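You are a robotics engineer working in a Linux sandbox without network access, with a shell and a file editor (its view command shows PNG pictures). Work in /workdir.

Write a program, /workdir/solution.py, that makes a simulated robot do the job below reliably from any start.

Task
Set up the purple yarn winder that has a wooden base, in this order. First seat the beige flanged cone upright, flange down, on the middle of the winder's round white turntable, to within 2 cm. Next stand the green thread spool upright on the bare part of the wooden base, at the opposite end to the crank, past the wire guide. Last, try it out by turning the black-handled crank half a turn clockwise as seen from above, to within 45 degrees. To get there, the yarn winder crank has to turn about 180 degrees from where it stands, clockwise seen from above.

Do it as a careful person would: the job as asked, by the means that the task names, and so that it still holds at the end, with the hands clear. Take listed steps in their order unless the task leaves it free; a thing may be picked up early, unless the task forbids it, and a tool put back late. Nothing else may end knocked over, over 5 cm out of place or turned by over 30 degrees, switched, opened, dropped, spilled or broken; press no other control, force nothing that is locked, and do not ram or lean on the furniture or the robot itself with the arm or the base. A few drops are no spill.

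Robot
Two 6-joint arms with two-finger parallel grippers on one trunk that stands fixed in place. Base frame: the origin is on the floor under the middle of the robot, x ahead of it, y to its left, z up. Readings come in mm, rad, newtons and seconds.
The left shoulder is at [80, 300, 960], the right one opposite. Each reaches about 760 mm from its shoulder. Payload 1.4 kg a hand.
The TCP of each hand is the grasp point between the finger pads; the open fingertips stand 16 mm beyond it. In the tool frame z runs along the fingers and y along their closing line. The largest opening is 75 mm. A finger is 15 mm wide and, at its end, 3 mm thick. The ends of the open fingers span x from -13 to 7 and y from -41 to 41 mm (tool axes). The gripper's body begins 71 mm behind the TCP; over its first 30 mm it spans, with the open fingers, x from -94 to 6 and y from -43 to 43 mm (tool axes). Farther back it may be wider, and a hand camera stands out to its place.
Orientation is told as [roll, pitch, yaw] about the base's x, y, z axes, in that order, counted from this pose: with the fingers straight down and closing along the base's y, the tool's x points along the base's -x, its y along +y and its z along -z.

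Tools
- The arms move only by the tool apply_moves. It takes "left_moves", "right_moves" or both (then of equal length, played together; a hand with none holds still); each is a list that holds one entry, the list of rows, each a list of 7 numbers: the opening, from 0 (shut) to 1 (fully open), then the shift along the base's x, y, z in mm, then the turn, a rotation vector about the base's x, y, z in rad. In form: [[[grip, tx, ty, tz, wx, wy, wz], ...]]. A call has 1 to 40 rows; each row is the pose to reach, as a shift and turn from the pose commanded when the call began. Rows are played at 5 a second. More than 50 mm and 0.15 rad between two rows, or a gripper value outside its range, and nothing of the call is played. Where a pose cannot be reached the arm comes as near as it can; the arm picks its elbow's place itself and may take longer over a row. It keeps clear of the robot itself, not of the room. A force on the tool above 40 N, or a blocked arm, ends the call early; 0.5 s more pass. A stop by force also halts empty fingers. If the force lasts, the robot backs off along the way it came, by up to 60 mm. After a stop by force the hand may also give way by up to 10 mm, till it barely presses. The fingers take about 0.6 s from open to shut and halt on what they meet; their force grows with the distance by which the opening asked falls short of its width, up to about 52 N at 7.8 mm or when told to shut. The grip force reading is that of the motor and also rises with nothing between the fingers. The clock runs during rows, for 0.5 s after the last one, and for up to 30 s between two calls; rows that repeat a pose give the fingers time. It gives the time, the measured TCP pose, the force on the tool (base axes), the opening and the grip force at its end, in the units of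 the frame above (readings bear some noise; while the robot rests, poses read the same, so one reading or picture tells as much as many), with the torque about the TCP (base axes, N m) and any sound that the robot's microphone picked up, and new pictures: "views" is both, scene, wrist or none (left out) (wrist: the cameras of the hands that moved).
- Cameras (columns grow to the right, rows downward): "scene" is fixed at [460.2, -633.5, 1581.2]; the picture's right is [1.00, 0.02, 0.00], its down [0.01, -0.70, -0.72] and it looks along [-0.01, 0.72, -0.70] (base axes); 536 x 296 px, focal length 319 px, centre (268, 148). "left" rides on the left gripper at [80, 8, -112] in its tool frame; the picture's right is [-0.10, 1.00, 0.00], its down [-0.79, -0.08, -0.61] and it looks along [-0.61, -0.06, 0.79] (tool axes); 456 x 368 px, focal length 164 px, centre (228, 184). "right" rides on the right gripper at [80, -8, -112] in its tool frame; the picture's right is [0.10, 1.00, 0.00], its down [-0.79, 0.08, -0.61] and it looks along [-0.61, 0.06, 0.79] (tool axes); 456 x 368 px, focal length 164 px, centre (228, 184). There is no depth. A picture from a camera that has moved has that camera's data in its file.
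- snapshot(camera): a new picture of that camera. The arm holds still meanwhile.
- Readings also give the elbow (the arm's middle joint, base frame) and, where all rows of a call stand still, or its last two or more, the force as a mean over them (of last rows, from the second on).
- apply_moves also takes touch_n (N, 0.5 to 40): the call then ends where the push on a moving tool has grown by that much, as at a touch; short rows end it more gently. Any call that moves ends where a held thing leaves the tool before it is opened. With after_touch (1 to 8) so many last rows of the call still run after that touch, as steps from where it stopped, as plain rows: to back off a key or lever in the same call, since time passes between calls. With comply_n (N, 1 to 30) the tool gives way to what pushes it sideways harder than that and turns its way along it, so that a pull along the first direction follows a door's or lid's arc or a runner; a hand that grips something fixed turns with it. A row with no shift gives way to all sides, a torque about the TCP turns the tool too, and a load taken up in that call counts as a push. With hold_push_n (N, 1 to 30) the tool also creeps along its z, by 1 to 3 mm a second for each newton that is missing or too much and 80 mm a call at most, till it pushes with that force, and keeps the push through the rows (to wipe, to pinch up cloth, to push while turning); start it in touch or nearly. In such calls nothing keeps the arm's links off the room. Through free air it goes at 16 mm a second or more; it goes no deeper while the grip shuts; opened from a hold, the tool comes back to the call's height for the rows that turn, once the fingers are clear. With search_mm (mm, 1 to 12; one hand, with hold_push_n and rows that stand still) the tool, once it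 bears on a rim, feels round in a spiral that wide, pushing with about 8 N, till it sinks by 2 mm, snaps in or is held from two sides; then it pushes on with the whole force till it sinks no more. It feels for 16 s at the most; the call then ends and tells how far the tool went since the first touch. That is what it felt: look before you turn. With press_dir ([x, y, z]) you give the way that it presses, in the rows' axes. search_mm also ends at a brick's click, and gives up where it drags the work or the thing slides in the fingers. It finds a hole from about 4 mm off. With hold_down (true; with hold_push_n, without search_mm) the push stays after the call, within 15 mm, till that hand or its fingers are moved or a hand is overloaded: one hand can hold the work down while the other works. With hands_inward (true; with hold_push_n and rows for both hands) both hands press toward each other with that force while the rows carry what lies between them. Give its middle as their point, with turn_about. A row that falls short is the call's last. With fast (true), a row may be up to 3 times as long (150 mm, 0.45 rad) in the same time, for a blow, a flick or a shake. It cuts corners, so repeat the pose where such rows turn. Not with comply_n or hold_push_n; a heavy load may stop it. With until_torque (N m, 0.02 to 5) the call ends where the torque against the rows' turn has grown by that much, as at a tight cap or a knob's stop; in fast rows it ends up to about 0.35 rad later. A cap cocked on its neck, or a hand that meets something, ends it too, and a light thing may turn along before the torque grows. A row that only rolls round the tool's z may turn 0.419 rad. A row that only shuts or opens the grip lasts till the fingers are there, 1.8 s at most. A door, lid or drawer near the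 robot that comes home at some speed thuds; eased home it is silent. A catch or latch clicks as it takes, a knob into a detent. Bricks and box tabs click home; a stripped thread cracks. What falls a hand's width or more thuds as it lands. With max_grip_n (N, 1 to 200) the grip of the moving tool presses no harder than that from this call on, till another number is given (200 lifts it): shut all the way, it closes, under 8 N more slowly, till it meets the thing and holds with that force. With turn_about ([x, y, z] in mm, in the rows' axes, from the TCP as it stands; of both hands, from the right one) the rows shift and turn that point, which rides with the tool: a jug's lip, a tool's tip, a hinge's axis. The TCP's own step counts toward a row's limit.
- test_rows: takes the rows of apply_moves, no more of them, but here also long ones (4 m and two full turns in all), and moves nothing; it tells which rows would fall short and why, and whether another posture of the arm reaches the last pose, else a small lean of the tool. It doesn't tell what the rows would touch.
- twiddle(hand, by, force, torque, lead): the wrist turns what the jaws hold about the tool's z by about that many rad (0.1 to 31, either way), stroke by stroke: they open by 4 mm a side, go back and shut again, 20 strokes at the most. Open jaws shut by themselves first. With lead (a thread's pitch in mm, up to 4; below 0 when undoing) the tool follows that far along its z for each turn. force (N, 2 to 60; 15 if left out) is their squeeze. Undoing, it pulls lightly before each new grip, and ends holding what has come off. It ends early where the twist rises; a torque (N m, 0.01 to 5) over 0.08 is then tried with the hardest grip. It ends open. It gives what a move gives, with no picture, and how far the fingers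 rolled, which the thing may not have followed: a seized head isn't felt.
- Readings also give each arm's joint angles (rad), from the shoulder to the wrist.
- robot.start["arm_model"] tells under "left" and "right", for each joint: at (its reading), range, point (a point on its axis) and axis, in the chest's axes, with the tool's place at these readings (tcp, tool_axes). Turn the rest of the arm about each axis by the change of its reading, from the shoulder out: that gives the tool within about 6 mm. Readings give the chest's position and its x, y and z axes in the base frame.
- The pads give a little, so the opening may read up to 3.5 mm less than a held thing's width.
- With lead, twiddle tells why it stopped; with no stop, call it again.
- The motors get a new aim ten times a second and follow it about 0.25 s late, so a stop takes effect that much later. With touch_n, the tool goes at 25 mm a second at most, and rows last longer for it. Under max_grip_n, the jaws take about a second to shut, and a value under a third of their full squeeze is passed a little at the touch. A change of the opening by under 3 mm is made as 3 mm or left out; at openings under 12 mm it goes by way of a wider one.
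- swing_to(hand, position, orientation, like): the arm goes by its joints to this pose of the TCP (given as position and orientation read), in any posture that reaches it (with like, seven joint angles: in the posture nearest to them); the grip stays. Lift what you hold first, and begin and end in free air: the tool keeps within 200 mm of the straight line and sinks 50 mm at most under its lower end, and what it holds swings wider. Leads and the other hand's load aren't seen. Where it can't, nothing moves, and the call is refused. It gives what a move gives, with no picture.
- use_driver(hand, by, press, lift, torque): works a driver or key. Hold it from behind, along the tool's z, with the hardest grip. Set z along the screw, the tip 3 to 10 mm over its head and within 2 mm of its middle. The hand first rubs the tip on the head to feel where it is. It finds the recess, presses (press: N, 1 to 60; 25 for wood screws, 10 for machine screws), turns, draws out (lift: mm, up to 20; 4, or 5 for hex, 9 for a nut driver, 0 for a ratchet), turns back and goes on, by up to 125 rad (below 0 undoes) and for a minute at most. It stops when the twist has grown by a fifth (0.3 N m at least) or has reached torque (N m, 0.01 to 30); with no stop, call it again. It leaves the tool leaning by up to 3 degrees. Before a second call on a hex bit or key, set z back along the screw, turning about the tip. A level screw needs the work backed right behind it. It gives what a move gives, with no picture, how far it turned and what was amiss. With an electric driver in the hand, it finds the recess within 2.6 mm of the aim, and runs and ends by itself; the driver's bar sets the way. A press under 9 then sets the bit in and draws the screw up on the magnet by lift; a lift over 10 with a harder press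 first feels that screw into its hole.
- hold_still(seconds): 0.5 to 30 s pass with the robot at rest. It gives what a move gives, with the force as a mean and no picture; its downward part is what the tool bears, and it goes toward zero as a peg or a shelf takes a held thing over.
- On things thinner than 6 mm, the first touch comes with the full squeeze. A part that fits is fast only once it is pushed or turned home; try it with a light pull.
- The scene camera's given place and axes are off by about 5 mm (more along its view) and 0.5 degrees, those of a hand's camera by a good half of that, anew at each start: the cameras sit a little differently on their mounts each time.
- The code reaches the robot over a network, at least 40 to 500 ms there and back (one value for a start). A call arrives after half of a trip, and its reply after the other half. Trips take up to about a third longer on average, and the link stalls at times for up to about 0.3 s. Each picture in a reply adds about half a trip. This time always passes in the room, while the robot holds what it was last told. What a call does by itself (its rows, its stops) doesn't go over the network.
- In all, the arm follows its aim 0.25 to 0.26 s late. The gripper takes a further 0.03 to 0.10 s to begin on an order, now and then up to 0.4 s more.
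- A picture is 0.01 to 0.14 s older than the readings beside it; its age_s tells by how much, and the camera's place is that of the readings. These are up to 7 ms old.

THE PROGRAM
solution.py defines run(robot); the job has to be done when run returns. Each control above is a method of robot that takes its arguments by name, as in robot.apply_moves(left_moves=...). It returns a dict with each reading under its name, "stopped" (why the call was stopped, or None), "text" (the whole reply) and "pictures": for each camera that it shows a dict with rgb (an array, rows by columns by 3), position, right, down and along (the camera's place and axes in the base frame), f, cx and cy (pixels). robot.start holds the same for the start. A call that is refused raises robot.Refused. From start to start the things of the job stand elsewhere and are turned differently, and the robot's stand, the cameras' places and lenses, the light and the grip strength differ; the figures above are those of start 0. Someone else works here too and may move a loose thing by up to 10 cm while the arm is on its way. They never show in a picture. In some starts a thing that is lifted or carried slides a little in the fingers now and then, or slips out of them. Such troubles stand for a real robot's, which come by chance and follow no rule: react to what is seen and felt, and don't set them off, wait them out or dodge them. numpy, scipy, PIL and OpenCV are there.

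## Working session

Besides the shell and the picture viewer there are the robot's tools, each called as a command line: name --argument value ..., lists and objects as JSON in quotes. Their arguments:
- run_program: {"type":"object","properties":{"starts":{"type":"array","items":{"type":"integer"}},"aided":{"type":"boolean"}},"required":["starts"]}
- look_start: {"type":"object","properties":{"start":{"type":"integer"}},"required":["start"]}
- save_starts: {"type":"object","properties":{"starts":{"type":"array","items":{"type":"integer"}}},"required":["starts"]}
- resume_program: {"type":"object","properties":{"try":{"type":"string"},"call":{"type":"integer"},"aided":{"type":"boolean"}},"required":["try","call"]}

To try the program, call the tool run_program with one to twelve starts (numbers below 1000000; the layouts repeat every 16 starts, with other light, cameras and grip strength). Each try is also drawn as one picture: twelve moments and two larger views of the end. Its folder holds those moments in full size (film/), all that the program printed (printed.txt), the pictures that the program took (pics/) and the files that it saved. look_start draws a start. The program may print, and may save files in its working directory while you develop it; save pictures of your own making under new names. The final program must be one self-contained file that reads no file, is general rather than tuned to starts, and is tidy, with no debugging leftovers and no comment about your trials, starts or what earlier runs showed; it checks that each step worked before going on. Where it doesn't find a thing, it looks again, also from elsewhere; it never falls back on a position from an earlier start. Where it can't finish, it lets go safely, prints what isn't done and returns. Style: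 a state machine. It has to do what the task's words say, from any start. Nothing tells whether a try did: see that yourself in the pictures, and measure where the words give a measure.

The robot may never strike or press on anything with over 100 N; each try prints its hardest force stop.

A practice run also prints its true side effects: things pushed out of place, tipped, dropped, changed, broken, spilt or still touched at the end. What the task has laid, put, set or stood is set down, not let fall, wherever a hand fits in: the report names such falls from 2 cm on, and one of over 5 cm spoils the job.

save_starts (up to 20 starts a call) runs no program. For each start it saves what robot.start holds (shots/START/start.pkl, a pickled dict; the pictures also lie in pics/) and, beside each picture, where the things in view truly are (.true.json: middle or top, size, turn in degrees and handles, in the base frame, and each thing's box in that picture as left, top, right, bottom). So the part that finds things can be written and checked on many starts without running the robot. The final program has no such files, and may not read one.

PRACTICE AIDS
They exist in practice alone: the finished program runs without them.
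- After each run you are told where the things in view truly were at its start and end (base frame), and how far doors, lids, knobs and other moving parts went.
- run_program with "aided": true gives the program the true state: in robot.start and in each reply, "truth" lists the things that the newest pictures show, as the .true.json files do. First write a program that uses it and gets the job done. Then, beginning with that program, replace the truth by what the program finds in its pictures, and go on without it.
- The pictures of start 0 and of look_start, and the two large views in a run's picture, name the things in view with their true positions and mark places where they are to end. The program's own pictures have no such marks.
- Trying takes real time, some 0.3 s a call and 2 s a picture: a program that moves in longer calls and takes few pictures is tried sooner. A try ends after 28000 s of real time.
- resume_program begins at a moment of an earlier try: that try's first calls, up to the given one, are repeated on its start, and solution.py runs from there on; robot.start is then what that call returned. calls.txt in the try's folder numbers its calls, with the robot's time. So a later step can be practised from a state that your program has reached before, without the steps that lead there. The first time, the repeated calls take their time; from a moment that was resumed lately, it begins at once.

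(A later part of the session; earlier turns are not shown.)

run_program --starts '[204,205,206,207,208,209,210,211,212,213,214,215]'

```text
start 204: the program ran to its end; ended at 191 s after 120 calls; force stops 0; side effects: none; picture: runs/018_start204/film.png
truly, at the start (base frame, mm): yarn cone middle [701.0, -263.0, 920.0], turned -179.0 degrees; yarn winder spindle top [632.0, -10.0, 953.0], turned 174.0 degrees; thread spool middle [589.0, -424.0, 913.0], turned -37.0 degrees; yarn winder's yarn stand top [620.0, -135.0, 901.0], turned 174.0 degrees; yarn winder crank middle [611.0, 87.0, 969.0], turned to -0.0 degrees (shut 0.0, open 360.0); tumble dryer power button middle [507.0, -260.0, 765.0], slid to -0.0 (shut 0.0, open 2.0); tumble dryer program dial middle [514.0, -105.0, 781.0], turned to -0.0 degrees (shut 0.0, open 315.0); tumble dryer water tank middle [614.0, 69.0, 773.0], slid to 0.0 (shut 0.0, open 200.0); washing machine soap drawer middle [580.0, -573.0, 774.0], slid to 0.0 (shut 0.0, open 200.0); flannel middle [748.0, 358.0, 888.0], its own corners [[896.0, 477.0, 888.0], [638.0, 506.0, 888.0], [605.0, 246.0, 888.0], [863.0, 216.0, 888.0]], 100% lying open; stain brush middle [570.0, -638.0, 902.0], turned -96.0 degrees; yarn winder spindle middle [632.0, -10.0, 950.0], turned to -0.0 degrees (shut 0.0, open 360.0); yarn winder middle [631.0, -25.0, 957.0], turned 174.0 degrees
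truly, at the end (base frame, mm): yarn cone middle [631.0, -6.0, 988.0], turned -120.0 degrees; yarn winder spindle top [633.0, -10.0, 953.0], turned -168.0 degrees; thread spool middle [619.0, -138.0, 929.0], turned 19.0 degrees; yarn winder's yarn stand top [620.0, -135.0, 901.0], turned 174.0 degrees; yarn winder crank middle [673.0, 86.0, 969.0], turned to 171.3 degrees (shut 0.0, open 360.0); tumble dryer start button middle [496.0, -365.0, 765.0], slid to -0.0 (shut 0.0, open 2.0); stain brush middle [570.0, -638.0, 902.0], turned -96.0 degrees; tumble dryer power button middle [507.0, -260.0, 765.0], slid to -0.0 (shut 0.0, open 2.0); washing machine soap drawer middle [580.0, -573.0, 774.0], slid to 0.0 (shut 0.0, open 200.0); flannel middle [748.0, 358.0, 888.0], its own corners [[896.0, 477.0, 888.0], [638.0, 506.0, 888.0], [605.0, 246.0, 888.0], [863.0, 216.0, 888.0]], 100% lying open; tumble dryer program dial middle [514.0, -105.0, 781.0], turned to -0.0 degrees (shut 0.0, open 315.0); washing machine program dial middle [471.0, -744.0, 781.0], turned to -0.0 degrees (shut 0.0, open 315.0)
truly, parts that move: yarn winder crank turns from 0 (shut) to 360 (open) degrees: -0 at the start, -0 to 171.3 on the way, 171.3 at the end; tumble dryer power button slides from 0 (shut) to 2 (open) mm: -0 at the start, -0 to -0 on the way, -0 at the end; tumble dryer program dial turns from 0 (shut) to 315 (open) degrees: -0 at the start, -0 to -0 on the way, -0 at the end; tumble dryer water tank slides from 0 (shut) to 200 (open) mm: 0 at the start, 0 to 0 on the way, 0 at the end; washing machine soap drawer slides from 0 (shut) to 200 (open) mm: 0 at the start, 0 to 0 on the way, 0 at the end; yarn winder spindle turns from 0 (shut) to 360 (open) degrees: -0 at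 the start, -0 to 1.1 on the way, 1.1 at the end; washing machine program dial turns from 0 (shut) to 315 (open) degrees: -0 at the start, -0 to -0 on the way, -0 at the end; tumble dryer start button slides from 0 (shut) to 2 (open) mm: -0 at the start, -0 to -0 on the way, -0 at the end
The yarn winder is set up and tried out.

start 205: the program ran to its end; ended at 191 s after 118 calls; force stops 0; side effects: none; picture: runs/018_start205/film.png
truly, at the start (base frame, mm): yarn cone middle [565.0, -249.0, 910.0], turned -152.0 degrees; yarn winder spindle top [655.0, 40.0, 943.0], turned 174.0 degrees; thread spool middle [661.0, -281.0, 903.0], turned 99.0 degrees; yarn winder's yarn stand top [642.0, -84.0, 891.0], turned 174.0 degrees; yarn winder crank middle [633.0, 138.0, 960.0], turned to -0.0 degrees (shut 0.0, open 360.0); tumble dryer start button middle [519.0, -317.0, 756.0], slid to -0.0 (shut 0.0, open 2.0); tumble dryer power button middle [529.0, -213.0, 756.0], slid to -0.0 (shut 0.0, open 2.0); tumble dryer program dial middle [536.0, -58.0, 772.0], turned to -0.0 degrees (shut 0.0, open 315.0); tumble dryer water tank middle [636.0, 117.0, 764.0], slid to 0.0 (shut 0.0, open 200.0); washing machine soap drawer middle [602.0, -526.0, 765.0], slid to 0.0 (shut 0.0, open 200.0); stain brush middle [593.0, -591.0, 892.0], turned -96.0 degrees; yarn winder middle [653.0, 25.0, 947.0], turned 174.0 degrees; yarn winder spindle middle [655.0, 40.0, 940.0], turned to -0.0 degrees (shut 0.0, open 360.0); flannel middle [769.0, 406.0, 878.0], its own corners [[918.0, 525.0, 878.0], [659.0, 554.0, 878.0], [627.0, 294.0, 878.0], [885.0, 264.0, 878.0]], 100% lying open
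truly, at the end (base frame, mm): yarn cone middle [655.0, 42.0, 978.0], turned -128.0 degrees; yarn winder spindle top [654.0, 40.0, 943.0], turned 169.0 degrees; thread spool middle [640.0, -88.0, 919.0], turned 135.0 degrees; yarn winder's yarn stand top [642.0, -84.0, 891.0], turned 175.0 degrees; yarn winder crank middle [693.0, 131.0, 960.0], turned to 182.5 degrees (shut 0.0, open 360.0); stain brush middle [593.0, -591.0, 892.0], turned -96.0 degrees; tumble dryer start button middle [519.0, -317.0, 756.0], slid to -0.0 (shut 0.0, open 2.0); washing machine soap drawer middle [602.0, -526.0, 765.0], slid to 0.0 (shut 0.0, open 200.0); tumble dryer power button middle [529.0, -213.0, 756.0], slid to -0.0 (shut 0.0, open 2.0); washing machine program dial middle [494.0, -696.0, 772.0], turned to -0.0 degrees (shut 0.0, open 315.0); sponge middle [578.0, -740.0, 891.0]; flannel middle [769.0, 406.0, 878.0], its own corners [[918.0, 525.0, 878.0], [659.0, 554.0, 878.0], [627.0, 294.0, 878.0], [885.0, 264.0, 878.0]], 100% lying open
truly, parts that move: yarn winder crank turns from 0 (shut) to 360 (open) degrees: -0 at the start, -0.8 to 182.5 on the way, 182.5 at the end; tumble dryer start button slides from 0 (shut) to 2 (open) mm: -0 at the start, -0 to -0 on the way, -0 at the end; tumble dryer power button slides from 0 (shut) to 2 (open) mm: -0 at the start, -0 to -0 on the way, -0 at the end; tumble dryer program dial turns from 0 (shut) to 315 (open) degrees: -0 at the start, -0 to -0 on the way, -0 at the end; tumble dryer water tank slides from 0 (shut) to 200 (open) mm: 0 at the start, 0 to 0 on the way, 0 at the end; washing machine soap drawer slides from 0 (shut) to 200 (open) mm: 0 at the start, 0 to 0 on the way, 0 at the end; yarn winder spindle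 turns from 0 (shut) to 360 (open) degrees: -0 at the start, -1.6 to 265 on the way, 264.9 at the end; washing machine program dial turns from 0 (shut) to 315 (open) degrees: -0 at the start, -0 to -0 on the way, -0 at the end
The yarn winder is set up and tried out.

start 206: the program ran to its end; ended at 217 s after 131 calls; force stops 0; side effects: none; picture: runs/018_start206/film.png
truly, at the start (base frame, mm): yarn cone middle [524.0, -197.0, 921.0], turned -62.0 degrees; yarn winder spindle top [627.0, 116.0, 954.0], turned -180.0 degrees; thread spool middle [672.0, -117.0, 914.0], turned -49.0 degrees; yarn winder's yarn stand top [627.0, -9.0, 902.0], turned -180.0 degrees; yarn winder crank middle [596.0, 211.0, 970.0], turned to -0.0 degrees (shut 0.0, open 360.0); tumble dryer start button middle [528.0, -258.0, 766.0], slid to -0.0 (shut 0.0, open 2.0); tumble dryer power button middle [527.0, -153.0, 766.0], slid to -0.0 (shut 0.0, open 2.0); tumble dryer water tank middle [601.0, 186.0, 774.0], slid to 0.0 (shut 0.0, open 200.0); yarn winder middle [627.0, 101.0, 957.0], turned -180.0 degrees; washing machine soap drawer middle [632.0, -457.0, 775.0], slid to 0.0 (shut 0.0, open 200.0); yarn winder spindle middle [627.0, 116.0, 951.0], turned to -0.0 degrees (shut 0.0, open 360.0); stain brush middle [629.0, -522.0, 903.0], turned -90.0 degrees; tumble dryer program dial middle [519.0, 2.0, 782.0], turned to -0.0 degrees (shut 0.0, open 315.0); flannel middle [704.0, 487.0, 889.0], its own corners [[840.0, 621.0, 889.0], [580.0, 624.0, 889.0], [573.0, 361.0, 889.0], [834.0, 358.0, 889.0]], 100% lying open; washing machine program dial middle [541.0, -638.0, 782.0], turned to -0.0 degrees (shut 0.0, open 315.0); sponge middle [630.0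, -672.0, 902.0]
truly, at the end (base frame, mm): yarn cone middle [627.0, 118.0, 989.0], turned -65.0 degrees; yarn winder spindle top [626.0, 116.0, 954.0], turned 172.0 degrees; thread spool middle [626.0, -16.0, 930.0], turned -29.0 degrees; yarn winder's yarn stand top [627.0, -9.0, 902.0], turned -180.0 degrees; yarn winder crank middle [657.0, 209.0, 970.0], turned to 184.2 degrees (shut 0.0, open 360.0); stain brush middle [629.0, -522.0, 903.0], turned -90.0 degrees; tumble dryer start button middle [528.0, -258.0, 766.0], slid to -0.0 (shut 0.0, open 2.0); flannel middle [704.0, 487.0, 889.0], its own corners [[840.0, 621.0, 889.0], [580.0, 624.0, 889.0], [573.0, 361.0, 889.0], [834.0, 358.0, 889.0]], 100% lying open; washing machine soap drawer middle [632.0, -457.0, 775.0], slid to 0.0 (shut 0.0, open 200.0); washing machine program dial middle [541.0, -638.0, 782.0], turned to -0.0 degrees (shut 0.0, open 315.0); sponge middle [630.0, -672.0, 902.0]; yarn winder spindle middle [626.0, 116.0, 951.0], turned to 368.3 degrees (shut 0.0, open 360.0); yarn winder middle [626.0, 101.0, 957.0], turned -180.0 degrees; tumble dryer power button middle [527.0, -153.0, 766.0], slid to -0.0 (shut 0.0, open 2.0); tumble dryer water tank middle [601.0, 186.0, 774.0], slid to 0.0 (shut 0.0, open 200.0)
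truly, parts that move: yarn winder crank turns from 0 (shut) to 360 (open) degrees: -0 at the start, -0.4 to 184.2 on the way, 184.2 at the end; tumble dryer start button slides from 0 (shut) to 2 (open) mm: -0 at the start, -0 to -0 on the way, -0 at the end; tumble dryer power button slides from 0 (shut) to 2 (open) mm: -0 at the start, -0 to -0 on the way, -0 at the end; tumble dryer water tank slides from 0 (shut) to 200 (open) mm: 0 at the start, 0 to 0 on the way, 0 at the end; washing machine soap drawer slides from 0 (shut) to 200 (open) mm: 0 at the start, 0 to 0 on the way, 0 at the end; yarn winder spindle turns from 0 (shut) to 360 (open) degrees: -0 at the start, -0.8 to 260.9 on the way, 260.8 at the end; tumble dryer program dial turns from 0 (shut) to 315 (open) degrees: -0 at the start, -0 to -0 on the way, -0 at the end; washing machine program dial turns from 0 (shut) to 315 (open) degrees: -0 at the start, -0 to -0 on the way, -0 at the end
turn_crank: stopped in row 11 (left hand): the held thing left the tool; the commanded pose is now the measured one
The yarn winder is set up and tried out.

start 207: the program ran to its end; ended at 157 s after 99 calls; force stops 0; side effects: none; picture: runs/018_start207/film.png
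truly, at the start (base frame, mm): yarn cone middle [666.0, -47.0, 920.0], turned -119.0 degrees; yarn winder spindle top [647.0, 190.0, 953.0], turned -176.0 degrees; thread spool middle [747.0, -250.0, 913.0], turned 166.0 degrees; yarn winder's yarn stand top [655.0, 66.0, 901.0], turned -176.0 degrees; yarn winder crank middle [610.0, 283.0, 970.0], turned to -0.0 degrees (shut 0.0, open 360.0); tumble dryer start button middle [570.0, -183.0, 766.0], slid to -0.0 (shut 0.0, open 2.0); tumble dryer water tank middle [617.0, 264.0, 774.0], slid to 0.0 (shut 0.0, open 200.0); yarn winder middle [648.0, 175.0, 957.0], turned -176.0 degrees; yarn winder spindle middle [647.0, 190.0, 950.0], turned to -0.0 degrees (shut 0.0, open 360.0); tumble dryer program dial middle [546.0, 76.0, 782.0], turned to -0.0 degrees (shut 0.0, open 315.0); tumble dryer power button middle [564.0, -79.0, 766.0], slid to -0.0 (shut 0.0, open 2.0); washing machine soap drawer middle [686.0, -376.0, 775.0], slid to 0.0 (shut 0.0, open 200.0); stain brush middle [687.0, -441.0, 902.0], turned -86.0 degrees; washing machine program dial middle [606.0, -562.0, 782.0], turned to -0.0 degrees (shut 0.0, open 315.0); flannel middle [702.0, 570.0, 888.0], its own corners [[829.0, 712.0, 888.0], [569.0, 699.0, 888.0], [579.0, 437.0, 888.0], [839.0, 449.0, 888.0]], 100% lying open; sponge middle [697.0, -591.0, 901.0]
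truly, at the end (base frame, mm): yarn cone middle [647.0, 190.0, 988.0], turned -101.0 degrees; yarn winder spindle top [647.0, 190.0, 953.0], turned -156.0 degrees; thread spool middle [641.0, 52.0, 929.0], turned -166.0 degrees; yarn winder's yarn stand top [655.0, 66.0, 901.0], turned -176.0 degrees; yarn winder crank middle [671.0, 292.0, 970.0], turned to 170.0 degrees (shut 0.0, open 360.0); stain brush middle [687.0, -441.0, 902.0], turned -86.0 degrees; yarn winder spindle middle [647.0, 190.0, 950.0], turned to 340.1 degrees (shut 0.0, open 360.0); yarn winder middle [648.0, 175.0, 957.0], turned -176.0 degrees; tumble dryer water tank middle [617.0, 264.0, 774.0], slid to 0.0 (shut 0.0, open 200.0); washing machine program dial middle [606.0, -562.0, 782.0], turned to -0.0 degrees (shut 0.0, open 315.0); flannel middle [702.0, 570.0, 888.0], its own corners [[829.0, 712.0, 888.0], [569.0, 699.0, 888.0], [579.0, 437.0, 888.0], [839.0, 449.0, 888.0]], 100% lying open; sponge middle [697.0, -591.0, 901.0]; tumble dryer start button middle [570.0, -183.0, 766.0], slid to -0.0 (shut 0.0, open 2.0); washing machine soap drawer middle [686.0, -376.0, 775.0], slid to 0.0 (shut 0.0, open 200.0)
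truly, parts that move: yarn winder crank turns from 0 (shut) to 360 (open) degrees: -0 at the start, -0 to 170 on the way, 170 at the end; tumble dryer start button slides from 0 (shut) to 2 (open) mm: -0 at the start, -0 to -0 on the way, -0 at the end; tumble dryer water tank slides from 0 (shut) to 200 (open) mm: 0 at the start, 0 to 0 on the way, 0 at the end; yarn winder spindle turns from 0 (shut) to 360 (open) degrees: -0 at the start, -0.1 to 340.1 on the way, 340.1 at the end; tumble dryer program dial turns from 0 (shut) to 315 (open) degrees: -0 at the start, -0 to -0 on the way, -0 at the end; tumble dryer power button slides from 0 (shut) to 2 (open) mm: -0 at the start, -0 to -0 on the way, -0 at the end; washing machine soap drawer slides from 0 (shut) to 200 (open) mm: 0 at the start, 0 to 0 on the way, 0 at the end; washing machine program dial turns from 0 (shut) to 315 (open) degrees: -0 at the start, -0 to -0 on the way, -0 at the end
turn_crank: stopped in row 11 (left hand): the held thing left the tool; the commanded pose is now the measured one
The yarn winder is set up and tried out.

start 208: the program ran to its end; ended at 211 s after 133 calls; force stops 0; side effects: none; picture: runs/018_start208/film.png
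truly, at the start (base frame, mm): yarn cone middle [562.0, -293.0, 917.0], turned -40.0 degrees; yarn winder spindle top [611.0, 79.0, 950.0], turned 178.0 degrees; thread spool middle [607.0, -194.0, 910.0], turned -57.0 degrees; yarn winder's yarn stand top [607.0, -46.0, 898.0], turned 178.0 degrees; yarn winder crank middle [583.0, 175.0, 967.0], turned to -0.0 degrees (shut 0.0, open 360.0); tumble dryer start button middle [500.0, -281.0, 763.0], slid to -0.0 (shut 0.0, open 2.0); tumble dryer power button middle [503.0, -176.0, 763.0], slid to -0.0 (shut 0.0, open 2.0); tumble dryer water tank middle [588.0, 160.0, 771.0], slid to 0.0 (shut 0.0, open 200.0); washing machine soap drawer middle [597.0, -483.0, 772.0], slid to 0.0 (shut 0.0, open 200.0); yarn winder middle [611.0, 64.0, 954.0], turned 178.0 degrees; yarn winder spindle middle [611.0, 79.0, 947.0], turned to -0.0 degrees (shut 0.0, open 360.0); tumble dryer program dial middle [500.0, -20.0, 779.0], turned to -0.0 degrees (shut 0.0, open 315.0); stain brush middle [592.0, -549.0, 899.0], turned -92.0 degrees; flannel middle [702.0, 457.0, 885.0], its own corners [[842.0, 587.0, 885.0], [582.0, 598.0, 885.0], [567.0, 336.0, 885.0], [827.0, 324.0, 885.0]], 100% lying open; washing machine program dial middle [500.0, -661.0, 779.0], turned to -0.0 degrees (shut 0.0, open 315.0); bar of laundry soap middle [752.0, -550.0, 896.0], turned -92.0 degrees
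truly, at the end (base frame, mm): yarn cone middle [608.0, 80.0, 985.0], turned 17.0 degrees; yarn winder spindle top [611.0, 79.0, 950.0], turned -168.0 degrees; thread spool middle [606.0, -50.0, 926.0], turned -21.0 degrees; yarn winder's yarn stand top [607.0, -46.0, 898.0], turned 178.0 degrees; yarn winder crank middle [644.0, 177.0, 967.0], turned to 173.4 degrees (shut 0.0, open 360.0); stain brush middle [592.0, -549.0, 899.0], turned -92.0 degrees; flannel middle [702.0, 457.0, 885.0], its own corners [[842.0, 587.0, 885.0], [582.0, 598.0, 885.0], [567.0, 336.0, 885.0], [827.0, 324.0, 885.0]], 100% lying open; washing machine soap drawer middle [597.0, -483.0, 772.0], slid to 0.0 (shut 0.0, open 200.0); sponge middle [587.0, -698.0, 898.0]; washing machine program dial middle [500.0, -661.0, 779.0], turned to -0.0 degrees (shut 0.0, open 315.0); yarn winder spindle middle [611.0, 79.0, 947.0], turned to 346.8 degrees (shut 0.0, open 360.0); yarn winder middle [610.0, 64.0, 954.0], turned 178.0 degrees; tumble dryer water tank middle [588.0, 160.0, 771.0], slid to 0.0 (shut 0.0, open 200.0); bar of laundry soap middle [752.0, -550.0, 896.0], turned -92.0 degrees
truly, parts that move: yarn winder crank turns from 0 (shut) to 360 (open) degrees: -0 at the start, -0 to 173.4 on the way, 173.4 at the end; tumble dryer start button slides from 0 (shut) to 2 (open) mm: -0 at the start, -0 to -0 on the way, -0 at the end; tumble dryer power button slides from 0 (shut) to 2 (open) mm: -0 at the start, -0 to -0 on the way, -0 at the end; tumble dryer water tank slides from 0 (shut) to 200 (open) mm: 0 at the start, 0 to 0 on the way, 0 at the end; washing machine soap drawer slides from 0 (shut) to 200 (open) mm: 0 at the start, 0 to 0 on the way, 0 at the end; yarn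 winder spindle turns from 0 (shut) to 360 (open) degrees: -0 at the start, -0 to 346.8 on the way, 346.8 at the end; tumble dryer program dial turns from 0 (shut) to 315 (open) degrees: -0 at the start, -0 to -0 on the way, -0 at the end; washing machine program dial turns from 0 (shut) to 315 (open) degrees: -0 at the start, -0 to -0 on the way, -0 at the end
turn_crank: stopped in row 6 (left hand): the held thing left the tool; the commanded pose is now the measured one
The yarn winder is set up and tried out.

start 209: the program ran to its end; ended at 237 s after 121 calls; force stops 0; side effects: none; picture: runs/018_start209/film.png
truly, at the start (base frame, mm): yarn cone middle [632.0, -201.0, 918.0], turned 10.0 degrees; yarn winder spindle top [665.0, 155.0, 951.0], turned -179.0 degrees; thread spool middle [787.0, -261.0, 911.0], turned 64.0 degrees; yarn winder's yarn stand top [668.0, 30.0, 899.0], turned -179.0 degrees; yarn winder crank middle [632.0, 249.0, 967.0], turned to -0.0 degrees (shut 0.0, open 360.0); tumble dryer start button middle [574.0, -238.0, 763.0], slid to -0.0 (shut 0.0, open 2.0); tumble dryer power button middle [571.0, -133.0, 763.0], slid to -0.0 (shut 0.0, open 2.0); tumble dryer water tank middle [637.0, 207.0, 771.0], slid to 0.0 (shut 0.0, open 200.0); yarn winder middle [665.0, 140.0, 954.0], turned -179.0 degrees; yarn winder spindle middle [665.0, 155.0, 948.0], turned to -0.0 degrees (shut 0.0, open 360.0); washing machine soap drawer middle [682.0, -435.0, 772.0], slid to 0.0 (shut 0.0, open 200.0); tumble dryer program dial middle [559.0, 22.0, 779.0], turned to -0.0 degrees (shut 0.0, open 315.0); stain brush middle [681.0, -500.0, 900.0], turned -89.0 degrees; washing machine program dial middle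 [595.0, -617.0, 779.0], turned to -0.0 degrees (shut 0.0, open 315.0); flannel middle [735.0, 510.0, 885.0], its own corners [[867.0, 647.0, 886.0], [607.0, 644.0, 886.0], [607.0, 381.0, 886.0], [867.0, 384.0, 886.0]], 100% lying open
truly, at the end (base frame, mm): yarn cone middle [663.0, 157.0, 986.0], turned 51.0 degrees; yarn winder spindle top [664.0, 155.0, 951.0], turned -153.0 degrees; thread spool middle [663.0, 22.0, 927.0], turned 91.0 degrees; yarn winder's yarn stand top [667.0, 30.0, 899.0], turned -179.0 degrees; yarn winder crank middle [692.0, 257.0, 967.0], turned to 167.2 degrees (shut 0.0, open 360.0); stain brush middle [681.0, -500.0, 900.0], turned -89.0 degrees; yarn winder spindle middle [664.0, 155.0, 948.0], turned to 334.4 degrees (shut 0.0, open 360.0); tumble dryer start button middle [574.0, -238.0, 763.0], slid to -0.0 (shut 0.0, open 2.0); yarn winder middle [665.0, 140.0, 954.0], turned -179.0 degrees; flannel middle [735.0, 510.0, 885.0], its own corners [[867.0, 647.0, 886.0], [607.0, 644.0, 886.0], [607.0, 381.0, 886.0], [867.0, 384.0, 886.0]], 100% lying open; washing machine program dial middle [595.0, -617.0, 779.0], turned to -0.0 degrees (shut 0.0, open 315.0); sponge middle [684.0, -650.0, 899.0]; washing machine soap drawer middle [682.0, -435.0, 772.0], slid to 0.0 (shut 0.0, open 200.0); tumble dryer water tank middle [637.0, 207.0, 771.0], slid to 0.0 (shut 0.0, open 200.0)
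truly, parts that move: yarn winder crank turns from 0 (shut) to 360 (open) degrees: -0 at the start, -0.9 to 167.2 on the way, 167.2 at the end; tumble dryer start button slides from 0 (shut) to 2 (open) mm: -0 at the start, -0 to -0 on the way, -0 at the end; tumble dryer power button slides from 0 (shut) to 2 (open) mm: -0 at the start, -0 to -0 on the way, -0 at the end; tumble dryer water tank slides from 0 (shut) to 200 (open) mm: 0 at the start, 0 to 0 on the way, 0 at the end; yarn winder spindle turns from 0 (shut) to 360 (open) degrees: -0 at the start, -1.8 to 261.8 on the way, 261.6 at the end; washing machine soap drawer slides from 0 (shut) to 200 (open) mm: 0 at the start, 0 to 0 on the way, 0 at the end; tumble dryer program dial turns from 0 (shut) to 315 (open) degrees: -0 at the start, -0 to -0 on the way, -0 at the end; washing machine program dial turns from 0 (shut) to 315 (open) degrees: -0 at the start, -0 to -0 on the way, -0 at the end
turn_crank: stopped in row 11 (left hand): the held thing left the tool; the commanded pose is now the measured one
The yarn winder is set up and tried out.

start 210: the program ran to its end; ended at 153 s after 97 calls; force stops 0; side effects: none; picture: runs/018_start210/film.png
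truly, at the start (base frame, mm): yarn cone middle [478.0, -202.0, 907.0], turned 169.0 degrees; yarn winder spindle top [619.0, 59.0, 940.0], turned 174.0 degrees; thread spool middle [615.0, -206.0, 900.0], turned -171.0 degrees; yarn winder's yarn stand top [605.0, -65.0, 888.0], turned 174.0 degrees; yarn winder crank middle [599.0, 157.0, 957.0], turned to -0.0 degrees (shut 0.0, open 360.0); tumble dryer start button middle [475.0, -317.0, 753.0], slid to -0.0 (shut 0.0, open 2.0); tumble dryer program dial middle [496.0, -58.0, 769.0], turned to -0.0 degrees (shut 0.0, open 315.0); tumble dryer water tank middle [599.0, 115.0, 761.0], slid to 0.0 (shut 0.0, open 200.0); washing machine soap drawer middle [556.0, -527.0, 762.0], slid to 0.0 (shut 0.0, open 200.0); yarn winder middle [617.0, 44.0, 944.0], turned 174.0 degrees; stain brush middle [545.0, -592.0, 889.0], turned -96.0 degrees; yarn winder spindle middle [619.0, 59.0, 937.0], turned to -0.0 degrees (shut 0.0, open 360.0); flannel middle [736.0, 402.0, 875.0], its own corners [[887.0, 519.0, 875.0], [629.0, 552.0, 875.0], [592.0, 292.0, 875.0], [850.0, 259.0, 875.0]], 100% lying open; bar of laundry soap middle [707.0, -580.0, 886.0], turned -96.0 degrees
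truly, at the end (base frame, mm): yarn cone middle [618.0, 60.0, 975.0], turned 176.0 degrees; yarn winder spindle top [618.0, 59.0, 940.0], turned 176.0 degrees; thread spool middle [603.0, -67.0, 916.0], turned -139.0 degrees; yarn winder's yarn stand top [604.0, -65.0, 888.0], turned 174.0 degrees; yarn winder crank middle [660.0, 151.0, 957.0], turned to 179.0 degrees (shut 0.0, open 360.0); stain brush middle [545.0, -592.0, 889.0], turned -96.0 degrees; washing machine soap drawer middle [556.0, -527.0, 762.0], slid to 0.0 (shut 0.0, open 200.0); sponge middle [528.0, -741.0, 888.0]; flannel middle [736.0, 402.0, 875.0], its own corners [[887.0, 519.0, 875.0], [629.0, 552.0, 875.0], [592.0, 292.0, 875.0], [850.0, 259.0, 875.0]], 100% lying open; washing machine program dial middle [444.0, -696.0, 769.0], turned to -0.0 degrees (shut 0.0, open 315.0); bar of laundry soap middle [707.0, -580.0, 886.0], turned -96.0 degrees; yarn winder spindle middle [618.0, 59.0, 937.0], turned to 357.9 degrees (shut 0.0, open 360.0)
truly, parts that move: yarn winder crank turns from 0 (shut) to 360 (open) degrees: -0 at the start, -1.4 to 179 on the way, 179 at the end; tumble dryer start button slides from 0 (shut) to 2 (open) mm: -0 at the start, -0 to -0 on the way, -0 at the end; tumble dryer program dial turns from 0 (shut) to 315 (open) degrees: -0 at the start, -0 to -0 on the way, -0 at the end; tumble dryer water tank slides from 0 (shut) to 200 (open) mm: 0 at the start, 0 to 0 on the way, 0 at the end; washing machine soap drawer slides from 0 (shut) to 200 (open) mm: 0 at the start, 0 to 0 on the way, 0 at the end; yarn winder spindle turns from 0 (shut) to 360 (open) degrees: -0 at the start, -2.9 to 258.7 on the way, 257.8 at the end; washing machine program dial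 turns from 0 (shut) to 315 (open) degrees: -0 at the start, -0 to -0 on the way, -0 at the end; tumble dryer power button slides from 0 (shut) to 2 (open) mm: -0 at the start, -0 to -0 on the way, -0 at the end
turn_crank: stopped in row 11 (left hand): the held thing left the tool; the commanded pose is now the measured one
The yarn winder is set up and tried out.

start 211: the program ran to its end; ended at 215 s after 116 calls; force stops 0; side effects: none; picture: runs/018_start211/film.png
truly, at the start (base frame, mm): yarn cone middle [626.0, -179.0, 910.0], turned -115.0 degrees; yarn winder spindle top [617.0, 45.0, 943.0], turned 178.0 degrees; thread spool middle [621.0, -352.0, 903.0], turned 59.0 degrees; yarn winder's yarn stand top [612.0, -80.0, 891.0], turned 178.0 degrees; yarn winder crank middle [589.0, 141.0, 960.0], turned to -0.0 degrees (shut 0.0, open 360.0); tumble dryer start button middle [503.0, -328.0, 756.0], slid to -0.0 (shut 0.0, open 2.0); tumble dryer power button middle [506.0, -223.0, 756.0], slid to -0.0 (shut 0.0, open 2.0); tumble dryer program dial middle [504.0, -68.0, 772.0], turned to -0.0 degrees (shut 0.0, open 315.0); tumble dryer water tank middle [593.0, 112.0, 764.0], slid to 0.0 (shut 0.0, open 200.0); yarn winder middle [616.0, 30.0, 947.0], turned 178.0 degrees; washing machine soap drawer middle [599.0, -531.0, 765.0], slid to 0.0 (shut 0.0, open 200.0); flannel middle [709.0, 408.0, 878.0], its own corners [[850.0, 537.0, 878.0], [590.0, 550.0, 878.0], [573.0, 288.0, 878.0], [833.0, 274.0, 878.0]], 100% lying open; yarn winder spindle middle [617.0, 45.0, 940.0], turned to -0.0 degrees (shut 0.0, open 360.0); stain brush middle [593.0, -597.0, 892.0], turned -92.0 degrees
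truly, at the end (base frame, mm): yarn cone middle [614.0, 47.0, 978.0], turned -90.0 degrees; yarn winder spindle top [617.0, 45.0, 943.0], turned -167.0 degrees; thread spool middle [610.0, -84.0, 919.0], turned 110.0 degrees; yarn winder's yarn stand top [612.0, -80.0, 891.0], turned 178.0 degrees; yarn winder crank middle [651.0, 142.0, 960.0], turned to 172.5 degrees (shut 0.0, open 360.0); stain brush middle [593.0, -597.0, 892.0], turned -92.0 degrees; tumble dryer start button middle [503.0, -328.0, 756.0], slid to -0.0 (shut 0.0, open 2.0); flannel middle [709.0, 408.0, 878.0], its own corners [[850.0, 537.0, 878.0], [590.0, 550.0, 878.0], [573.0, 288.0, 878.0], [833.0, 274.0, 878.0]], 100% lying open; washing machine soap drawer middle [599.0, -531.0, 765.0], slid to 0.0 (shut 0.0, open 200.0); sponge middle [588.0, -747.0, 892.0]; washing machine program dial middle [501.0, -709.0, 772.0], turned to -0.0 degrees (shut 0.0, open 315.0)
truly, parts that move: yarn winder crank turns from 0 (shut) to 360 (open) degrees: -0 at the start, -0 to 172.5 on the way, 172.5 at the end; tumble dryer start button slides from 0 (shut) to 2 (open) mm: -0 at the start, -0 to -0 on the way, -0 at the end; tumble dryer power button slides from 0 (shut) to 2 (open) mm: -0 at the start, -0 to -0 on the way, -0 at the end; tumble dryer program dial turns from 0 (shut) to 315 (open) degrees: -0 at the start, -0 to -0 on the way, -0 at the end; tumble dryer water tank slides from 0 (shut) to 200 (open) mm: 0 at the start, 0 to 0 on the way, 0 at the end; washing machine soap drawer slides from 0 (shut) to 200 (open) mm: 0 at the start, 0 to 0 on the way, 0 at the end; yarn winder spindle turns from 0 (shut) to 360 (open) degrees: -0 at the start, -0 to 345 on the way, 345 at the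 end; washing machine program dial turns from 0 (shut) to 315 (open) degrees: -0 at the start, -0 to -0 on the way, -0 at the end
The yarn winder is set up and tried out.

start 212: the program ran to its end; ended at 151 s after 87 calls; force stops 0; side effects: none; picture: runs/018_start212/film.png
truly, at the start (base frame, mm): yarn cone middle [174.0, -627.0, 915.0], turned 16.0 degrees; yarn winder spindle top [497.0, -385.0, 948.0], turned 134.0 degrees; thread spool middle [334.0, -725.0, 908.0], turned 88.0 degrees; yarn winder's yarn stand top [407.0, -472.0, 896.0], turned 134.0 degrees; yarn winder crank middle [544.0, -297.0, 965.0], turned to -0.0 degrees (shut 0.0, open 360.0); stain brush middle [38.0, -828.0, 897.0], turned -136.0 degrees; bar of laundry soap middle [158.0, -934.0, 894.0], turned -136.0 degrees; sponge middle [-70.0, -932.0, 897.0]; tumble dryer program dial middle [341.0, -385.0, 777.0], turned to -0.0 degrees (shut 0.0, open 315.0)
truly, at the end (base frame, mm): yarn cone middle [494.0, -384.0, 983.0], turned 60.0 degrees; yarn winder spindle top [496.0, -386.0, 948.0], turned 114.0 degrees; thread spool middle [403.0, -471.0, 924.0], turned 149.0 degrees; yarn winder's yarn stand top [406.0, -472.0, 896.0], turned 134.0 degrees; yarn winder crank middle [582.0, -345.0, 965.0], turned to 190.0 degrees (shut 0.0, open 360.0); stain brush middle [38.0, -828.0, 897.0], turned -136.0 degrees; washing machine soap drawer middle [87.0, -784.0, 770.0], slid to 0.0 (shut 0.0, open 200.0); bar of laundry soap middle [158.0, -934.0, 894.0], turned -136.0 degrees; sponge middle [-70.0, -932.0, 897.0]; tumble dryer program dial middle [341.0, -385.0, 777.0], turned to -0.0 degrees (shut 0.0, open 315.0)
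truly, parts that move: yarn winder crank turns from 0 (shut) to 360 (open) degrees: -0 at the start, -0 to 190 on the way, 190 at the end; tumble dryer program dial turns from 0 (shut) to 315 (open) degrees: -0 at the start, -0 to -0 on the way, -0 at the end; yarn winder spindle turns from 0 (shut) to 360 (open) degrees: -0 at the start, -0 to 129.5 on the way, 129.5 at the end; tumble dryer water tank slides from 0 (shut) to 200 (open) mm: 0 at the start, 0 to 0 on the way, 0 at the end; washing machine soap drawer slides from 0 (shut) to 200 (open) mm: 0 at the start, 0 to 0 on the way, 0 at the end; stain spray trigger turns from 0 (shut) to 20 (open) degrees: -0 at the start, -0 to -0 on the way, -0 at the end; yarn winder spindle turns from 0 (shut) to 360 (open) degrees: 252.6 at the start, 249.2 to 380.1 on the way, 380 at the end; laundry chest duster drawer slides from 0 (shut) to 394 (open) mm: 0 at the start, 0 to 0 on the way, 0 at the end
The yarn winder is set up and tried out.

start 213: the program ran to its end; ended at 169 s after 98 calls; force stops 0; side effects: none; picture: runs/018_start213/film.png
truly, at the start (base frame, mm): yarn cone middle [563.0, -200.0, 917.0], turned -82.0 degrees; yarn winder spindle top [602.0, 208.0, 950.0], turned -174.0 degrees; thread spool middle [643.0, -218.0, 910.0], turned 94.0 degrees; yarn winder's yarn stand top [615.0, 84.0, 898.0], turned -174.0 degrees; yarn winder crank middle [562.0, 300.0, 966.0], turned to -0.0 degrees (shut 0.0, open 360.0); tumble dryer water tank middle [569.0, 280.0, 770.0], slid to 0.0 (shut 0.0, open 200.0); yarn winder middle [604.0, 193.0, 954.0], turned -174.0 degrees; tumble dryer start button middle [541.0, -169.0, 762.0], slid to -0.0 (shut 0.0, open 2.0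); yarn winder spindle middle [602.0, 208.0, 947.0], turned to -0.0 degrees (shut 0.0, open 360.0); tumble dryer program dial middle [506.0, 89.0, 778.0], turned to -0.0 degrees (shut 0.0, open 315.0); tumble dryer power button middle [530.0, -65.0, 762.0], slid to -0.0 (shut 0.0, open 2.0); washing machine soap drawer middle [664.0, -357.0, 771.0], slid to 0.0 (shut 0.0, open 200.0); stain brush middle [668.0, -422.0, 899.0], turned -84.0 degrees; washing machine program dial middle [592.0, -546.0, 778.0], turned to -0.0 degrees (shut 0.0, open 315.0); flannel middle [642.0, 589.0, 885.0], its own corners [[764.0, 736.0, 885.0], [505.0, 713.0, 885.0], [525.0, 451.0, 885.0], [784.0, 474.0, 885.0]], 100% lying open; sponge middle [683.0, -572.0, 898.0]
truly, at the end (base frame, mm): yarn cone middle [601.0, 210.0, 985.0], turned -93.0 degrees; yarn winder spindle top [602.0, 208.0, 950.0], turned 168.0 degrees; thread spool middle [610.0, 79.0, 926.0], turned 126.0 degrees; yarn winder's yarn stand top [615.0, 84.0, 898.0], turned -174.0 degrees; yarn winder crank middle [623.0, 301.0, 966.0], turned to 188.9 degrees (shut 0.0, open 360.0); yarn winder spindle middle [602.0, 208.0, 947.0], turned to 377.8 degrees (shut 0.0, open 360.0); yarn winder middle [604.0, 193.0, 954.0], turned -174.0 degrees; stain brush middle [668.0, -422.0, 899.0], turned -84.0 degrees; flannel middle [642.0, 589.0, 885.0], its own corners [[764.0, 736.0, 885.0], [505.0, 713.0, 885.0], [525.0, 451.0, 885.0], [784.0, 474.0, 885.0]], 100% lying open; tumble dryer water tank middle [569.0, 280.0, 770.0], slid to 0.0 (shut 0.0, open 200.0); washing machine program dial middle [592.0, -546.0, 778.0], turned to -0.0 degrees (shut 0.0, open 315.0); sponge middle [683.0, -572.0, 898.0]; washing machine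 soap drawer middle [664.0, -357.0, 771.0], slid to 0.0 (shut 0.0, open 200.0); tumble dryer start button middle [541.0, -169.0, 762.0], slid to -0.0 (shut 0.0, open 2.0)
truly, parts that move: yarn winder crank turns from 0 (shut) to 360 (open) degrees: -0 at the start, -0.3 to 188.9 on the way, 188.9 at the end; tumble dryer water tank slides from 0 (shut) to 200 (open) mm: 0 at the start, 0 to 0 on the way, 0 at the end; tumble dryer start button slides from 0 (shut) to 2 (open) mm: -0 at the start, -0 to -0 on the way, -0 at the end; yarn winder spindle turns from 0 (shut) to 360 (open) degrees: -0 at the start, -0.6 to 377.8 on the way, 377.8 at the end; tumble dryer program dial turns from 0 (shut) to 315 (open) degrees: -0 at the start, -0 to -0 on the way, -0 at the end; tumble dryer power button slides from 0 (shut) to 2 (open) mm: -0 at the start, -0 to -0 on the way, -0 at the end; washing machine soap drawer slides from 0 (shut) to 200 (open) mm: 0 at the start, 0 to 0 on the way, 0 at the end; washing machine program dial turns from 0 (shut) to 315 (open) degrees: -0 at the start, -0 to -0 on the way, -0 at the end
The yarn winder is set up and tried out.

start 214: the program ran to its end; ended at 207 s after 118 calls; force stops 0; side effects: none; picture: runs/018_start214/film.png
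truly, at the start (base frame, mm): yarn cone middle [606.0, -210.0, 907.0], turned 10.0 degrees; yarn winder spindle top [643.0, 146.0, 940.0], turned -176.0 degrees; thread spool middle [710.0, -164.0, 900.0], turned 19.0 degrees; yarn winder's yarn stand top [652.0, 21.0, 888.0], turned -176.0 degrees; yarn winder crank middle [605.0, 238.0, 957.0], turned to -0.0 degrees (shut 0.0, open 360.0); tumble dryer start button middle [569.0, -220.0, 753.0], slid to -0.0 (shut 0.0, open 2.0); tumble dryer water tank middle [611.0, 227.0, 761.0], slid to 0.0 (shut 0.0, open 200.0); tumble dryer power button middle [562.0, -116.0, 753.0], slid to -0.0 (shut 0.0, open 2.0); yarn winder middle [644.0, 131.0, 944.0], turned -176.0 degrees; yarn winder spindle middle [643.0, 146.0, 937.0], turned to -0.0 degrees (shut 0.0, open 360.0); tumble dryer program dial middle [542.0, 38.0, 769.0], turned to -0.0 degrees (shut 0.0, open 315.0); washing machine soap drawer middle [687.0, -412.0, 762.0], slid to 0.0 (shut 0.0, open 200.0); stain brush middle [689.0, -477.0, 889.0], turned -86.0 degrees; flannel middle [693.0, 535.0, 875.0], its own corners [[819.0, 678.0, 875.0], [560.0, 662.0, 875.0], [572.0, 400.0, 875.0], [832.0, 415.0, 875.0]], 100% lying open; washing machine program dial middle [609.0, -598.0, 769.0], turned to -0.0 degrees (shut 0.0, open 315.0); sponge middle [700.0, -627.0, 888.0]
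truly, at the end (base frame, mm): yarn cone middle [640.0, 144.0, 975.0], turned 42.0 degrees; yarn winder spindle top [643.0, 146.0, 940.0], turned -151.0 degrees; thread spool middle [645.0, 13.0, 916.0], turned 39.0 degrees; yarn winder's yarn stand top [652.0, 21.0, 888.0], turned -176.0 degrees; yarn winder crank middle [666.0, 249.0, 957.0], turned to 167.8 degrees (shut 0.0, open 360.0); stain brush middle [689.0, -477.0, 889.0], turned -86.0 degrees; flannel middle [693.0, 535.0, 875.0], its own corners [[819.0, 678.0, 875.0], [560.0, 662.0, 875.0], [572.0, 400.0, 875.0], [832.0, 415.0, 875.0]], 100% lying open; yarn winder spindle middle [643.0, 146.0, 937.0], turned to 335.7 degrees (shut 0.0, open 360.0); tumble dryer start button middle [569.0, -220.0, 753.0], slid to -0.0 (shut 0.0, open 2.0); yarn winder middle [644.0, 131.0, 944.0], turned -176.0 degrees; washing machine program dial middle [609.0, -598.0, 769.0], turned to -0.0 degrees (shut 0.0, open 315.0); sponge middle [700.0, -627.0, 888.0]; tumble dryer water tank middle [611.0, 227.0, 761.0], slid to 0.0 (shut 0.0, open 200.0); washing machine soap drawer middle [687.0, -412.0, 762.0], slid to 0.0 (shut 0.0, open 200.0)
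truly, parts that move: yarn winder crank turns from 0 (shut) to 360 (open) degrees: -0 at the start, -0.2 to 167.8 on the way, 167.8 at the end; tumble dryer start button slides from 0 (shut) to 2 (open) mm: -0 at the start, -0 to -0 on the way, -0 at the end; tumble dryer water tank slides from 0 (shut) to 200 (open) mm: 0 at the start, 0 to 0 on the way, 0 at the end; tumble dryer power button slides from 0 (shut) to 2 (open) mm: -0 at the start, -0 to -0 on the way, -0 at the end; yarn winder spindle turns from 0 (shut) to 360 (open) degrees: -0 at the start, -0.4 to 335.7 on the way, 335.7 at the end; tumble dryer program dial turns from 0 (shut) to 315 (open) degrees: -0 at the start, -0 to -0 on the way, -0 at the end; washing machine soap drawer slides from 0 (shut) to 200 (open) mm: 0 at the start, 0 to 0 on the way, 0 at the end; washing machine program dial turns from 0 (shut) to 315 (open) degrees: -0 at the start, -0 to -0 on the way, -0 at the end
The yarn winder is set up and tried out.

start 215: the program ran to its end; ended at 189 s after 121 calls; force stops 0; side effects: none; picture: runs/018_start215/film.png
truly, at the start (base frame, mm): yarn cone middle [554.0, -315.0, 912.0], turned -145.0 degrees; yarn winder spindle top [604.0, 97.0, 945.0], turned -177.0 degrees; thread spool middle [617.0, -203.0, 905.0], turned 27.0 degrees; yarn winder's yarn stand top [612.0, -28.0, 893.0], turned -177.0 degrees; yarn winder crank middle [568.0, 190.0, 962.0], turned to -0.0 degrees (shut 0.0, open 360.0); tumble dryer start button middle [525.0, -268.0, 758.0], slid to -0.0 (shut 0.0, open 2.0); tumble dryer power button middle [519.0, -163.0, 758.0], slid to -0.0 (shut 0.0, open 2.0); tumble dryer water tank middle [574.0, 179.0, 765.0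], slid to 0.0 (shut 0.0, open 200.0); yarn winder middle [605.0, 82.0, 949.0], turned -177.0 degrees; yarn winder spindle middle [604.0, 97.0, 942.0], turned to -0.0 degrees (shut 0.0, open 360.0); washing machine soap drawer middle [640.0, -461.0, 767.0], slid to 0.0 (shut 0.0, open 200.0); flannel middle [660.0, 485.0, 880.0], its own corners [[788.0, 626.0, 880.0], [528.0, 615.0, 880.0], [537.0, 352.0, 880.0], [797.0, 363.0, 880.0]], 100% lying open; tumble dryer program dial middle [502.0, -9.0, 774.0], turned to -0.0 degrees (shut 0.0, open 315.0); stain brush middle [641.0, -527.0, 894.0], turned -87.0 degrees; washing machine program dial middle [560.0, -647.0, 774.0], turned to -0.0 degrees (shut 0.0, open 315.0)
truly, at the end (base frame, mm): yarn cone middle [604.0, 98.0, 980.0], turned -99.0 degrees; yarn winder spindle top [604.0, 97.0, 945.0], turned -146.0 degrees; thread spool middle [607.0, -33.0, 921.0], turned 64.0 degrees; yarn winder's yarn stand top [612.0, -28.0, 893.0], turned -177.0 degrees; yarn winder crank middle [628.0, 202.0, 962.0], turned to 164.9 degrees (shut 0.0, open 360.0); stain brush middle [641.0, -527.0, 894.0], turned -87.0 degrees; flannel middle [660.0, 485.0, 880.0], its own corners [[788.0, 626.0, 880.0], [528.0, 615.0, 880.0], [537.0, 352.0, 880.0], [797.0, 363.0, 880.0]], 100% lying open; tumble dryer start button middle [525.0, -268.0, 758.0], slid to -0.0 (shut 0.0, open 2.0); washing machine soap drawer middle [640.0, -461.0, 767.0], slid to 0.0 (shut 0.0, open 200.0); tumble dryer power button middle [519.0, -163.0, 758.0], slid to -0.0 (shut 0.0, open 2.0); yarn winder spindle middle [604.0, 97.0, 942.0], turned to 329.8 degrees (shut 0.0, open 360.0); washing machine program dial middle [560.0, -647.0, 774.0], turned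 to -0.0 degrees (shut 0.0, open 315.0); yarn winder middle [605.0, 82.0, 949.0], turned -177.0 degrees; sponge middle [650.0, -676.0, 893.0]; tumble dryer water tank middle [574.0, 179.0, 765.0], slid to 0.0 (shut 0.0, open 200.0)
truly, parts that move: yarn winder crank turns from 0 (shut) to 360 (open) degrees: -0 at the start, -1.5 to 164.9 on the way, 164.9 at the end; tumble dryer start button slides from 0 (shut) to 2 (open) mm: -0 at the start, -0 to -0 on the way, -0 at the end; tumble dryer power button slides from 0 (shut) to 2 (open) mm: -0 at the start, -0 to -0 on the way, -0 at the end; tumble dryer water tank slides from 0 (shut) to 200 (open) mm: 0 at the start, 0 to 0 on the way, 0 at the end; yarn winder spindle turns from 0 (shut) to 360 (open) degrees: -0 at the start, -3 to 329.8 on the way, 329.8 at the end; washing machine soap drawer slides from 0 (shut) to 200 (open) mm: 0 at the start, 0 to 0 on the way, 0 at the end; tumble dryer program dial turns from 0 (shut) to 315 (open) degrees: -0 at the start, -0 to -0 on the way, -0 at the end; washing machine program dial turns from 0 (shut) to 315 (open) degrees: -0 at the start, -0 to -0 on the way, -0 at the end
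The yarn winder is set up and tried out.
```

```bash
cd /workdir && awk 'length>110 {print FILENAME": "FNR": "length": "$0}' solution.py; python3 -m pyflakes solution.py 2>&1 | head -5; grep -n "#" solution.py | grep -v "^[0-9]*:# ----" | cut -c1-150
```

```text
solution.py: 801: 112:         return line.shifted(15 * cells[:, 1:2] * unit((arm.foot - line.p) * [1, 1, 0]) + 12 * cells[:, 2:] * UP)
python3.13: No module named pyflakes
132:# The winder's frame lies on the counter under the middle of its base, y toward the crank.
150:# Slender obstacles are rows of balls: x, y, z, radius.
156:PAD = np.array([-3.0, 0, 1])  # the middle of the finger pads, in the tool's frame
232:# Hues are (yellowness, redness) against the picture's grey: palest, fullest, and the scatter.
271:        glare = np.clip((rgb[..., 0] - 230) / 15, 0, 1)  # where red is clipped, only yellowness tells
507:LEAST_BEND = 0.14  # of the elbow
571:    LAG = np.array([0.13, 0.6, 0.4, 0.3, 0.2, 0.3]) * DEG  # by which friction holds each joint back
578:        self.frame = self.twist = Pose()  # true pose = frame @ pose as read @ twist
680:CRANK_LAG = 22 * DEG  # by which the crank trails the aim of the soft arm
848:        self.frame = None  # the robot's base frame in the winder's, as the scene camera has it
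849:        self.known_spots = []  # where things have been seen on the counter
850:        self.arm = None  # the arm at work; the other one rests
851:        self.item = self.place = None  # what is being moved, and where to
852:        self.target = None  # the tool pose that the hand is about to go in to
853:        self.hold = None  # the item's pose in the tool's frame, while it is held
854:        self.crank = self.crank_goal = None  # crank angles
856:        self.knob_hold = None  # the tool's pose in the knob's frame, while it is led
857:        self.winder_seen = False  # whether the latest look has confirmed the winder's place
858:        self.previous = None  # the state before the present one
877:    # ---- states
1061:    # ---- what is known
1101:    # ---- looking
1173:    # ---- moving
```

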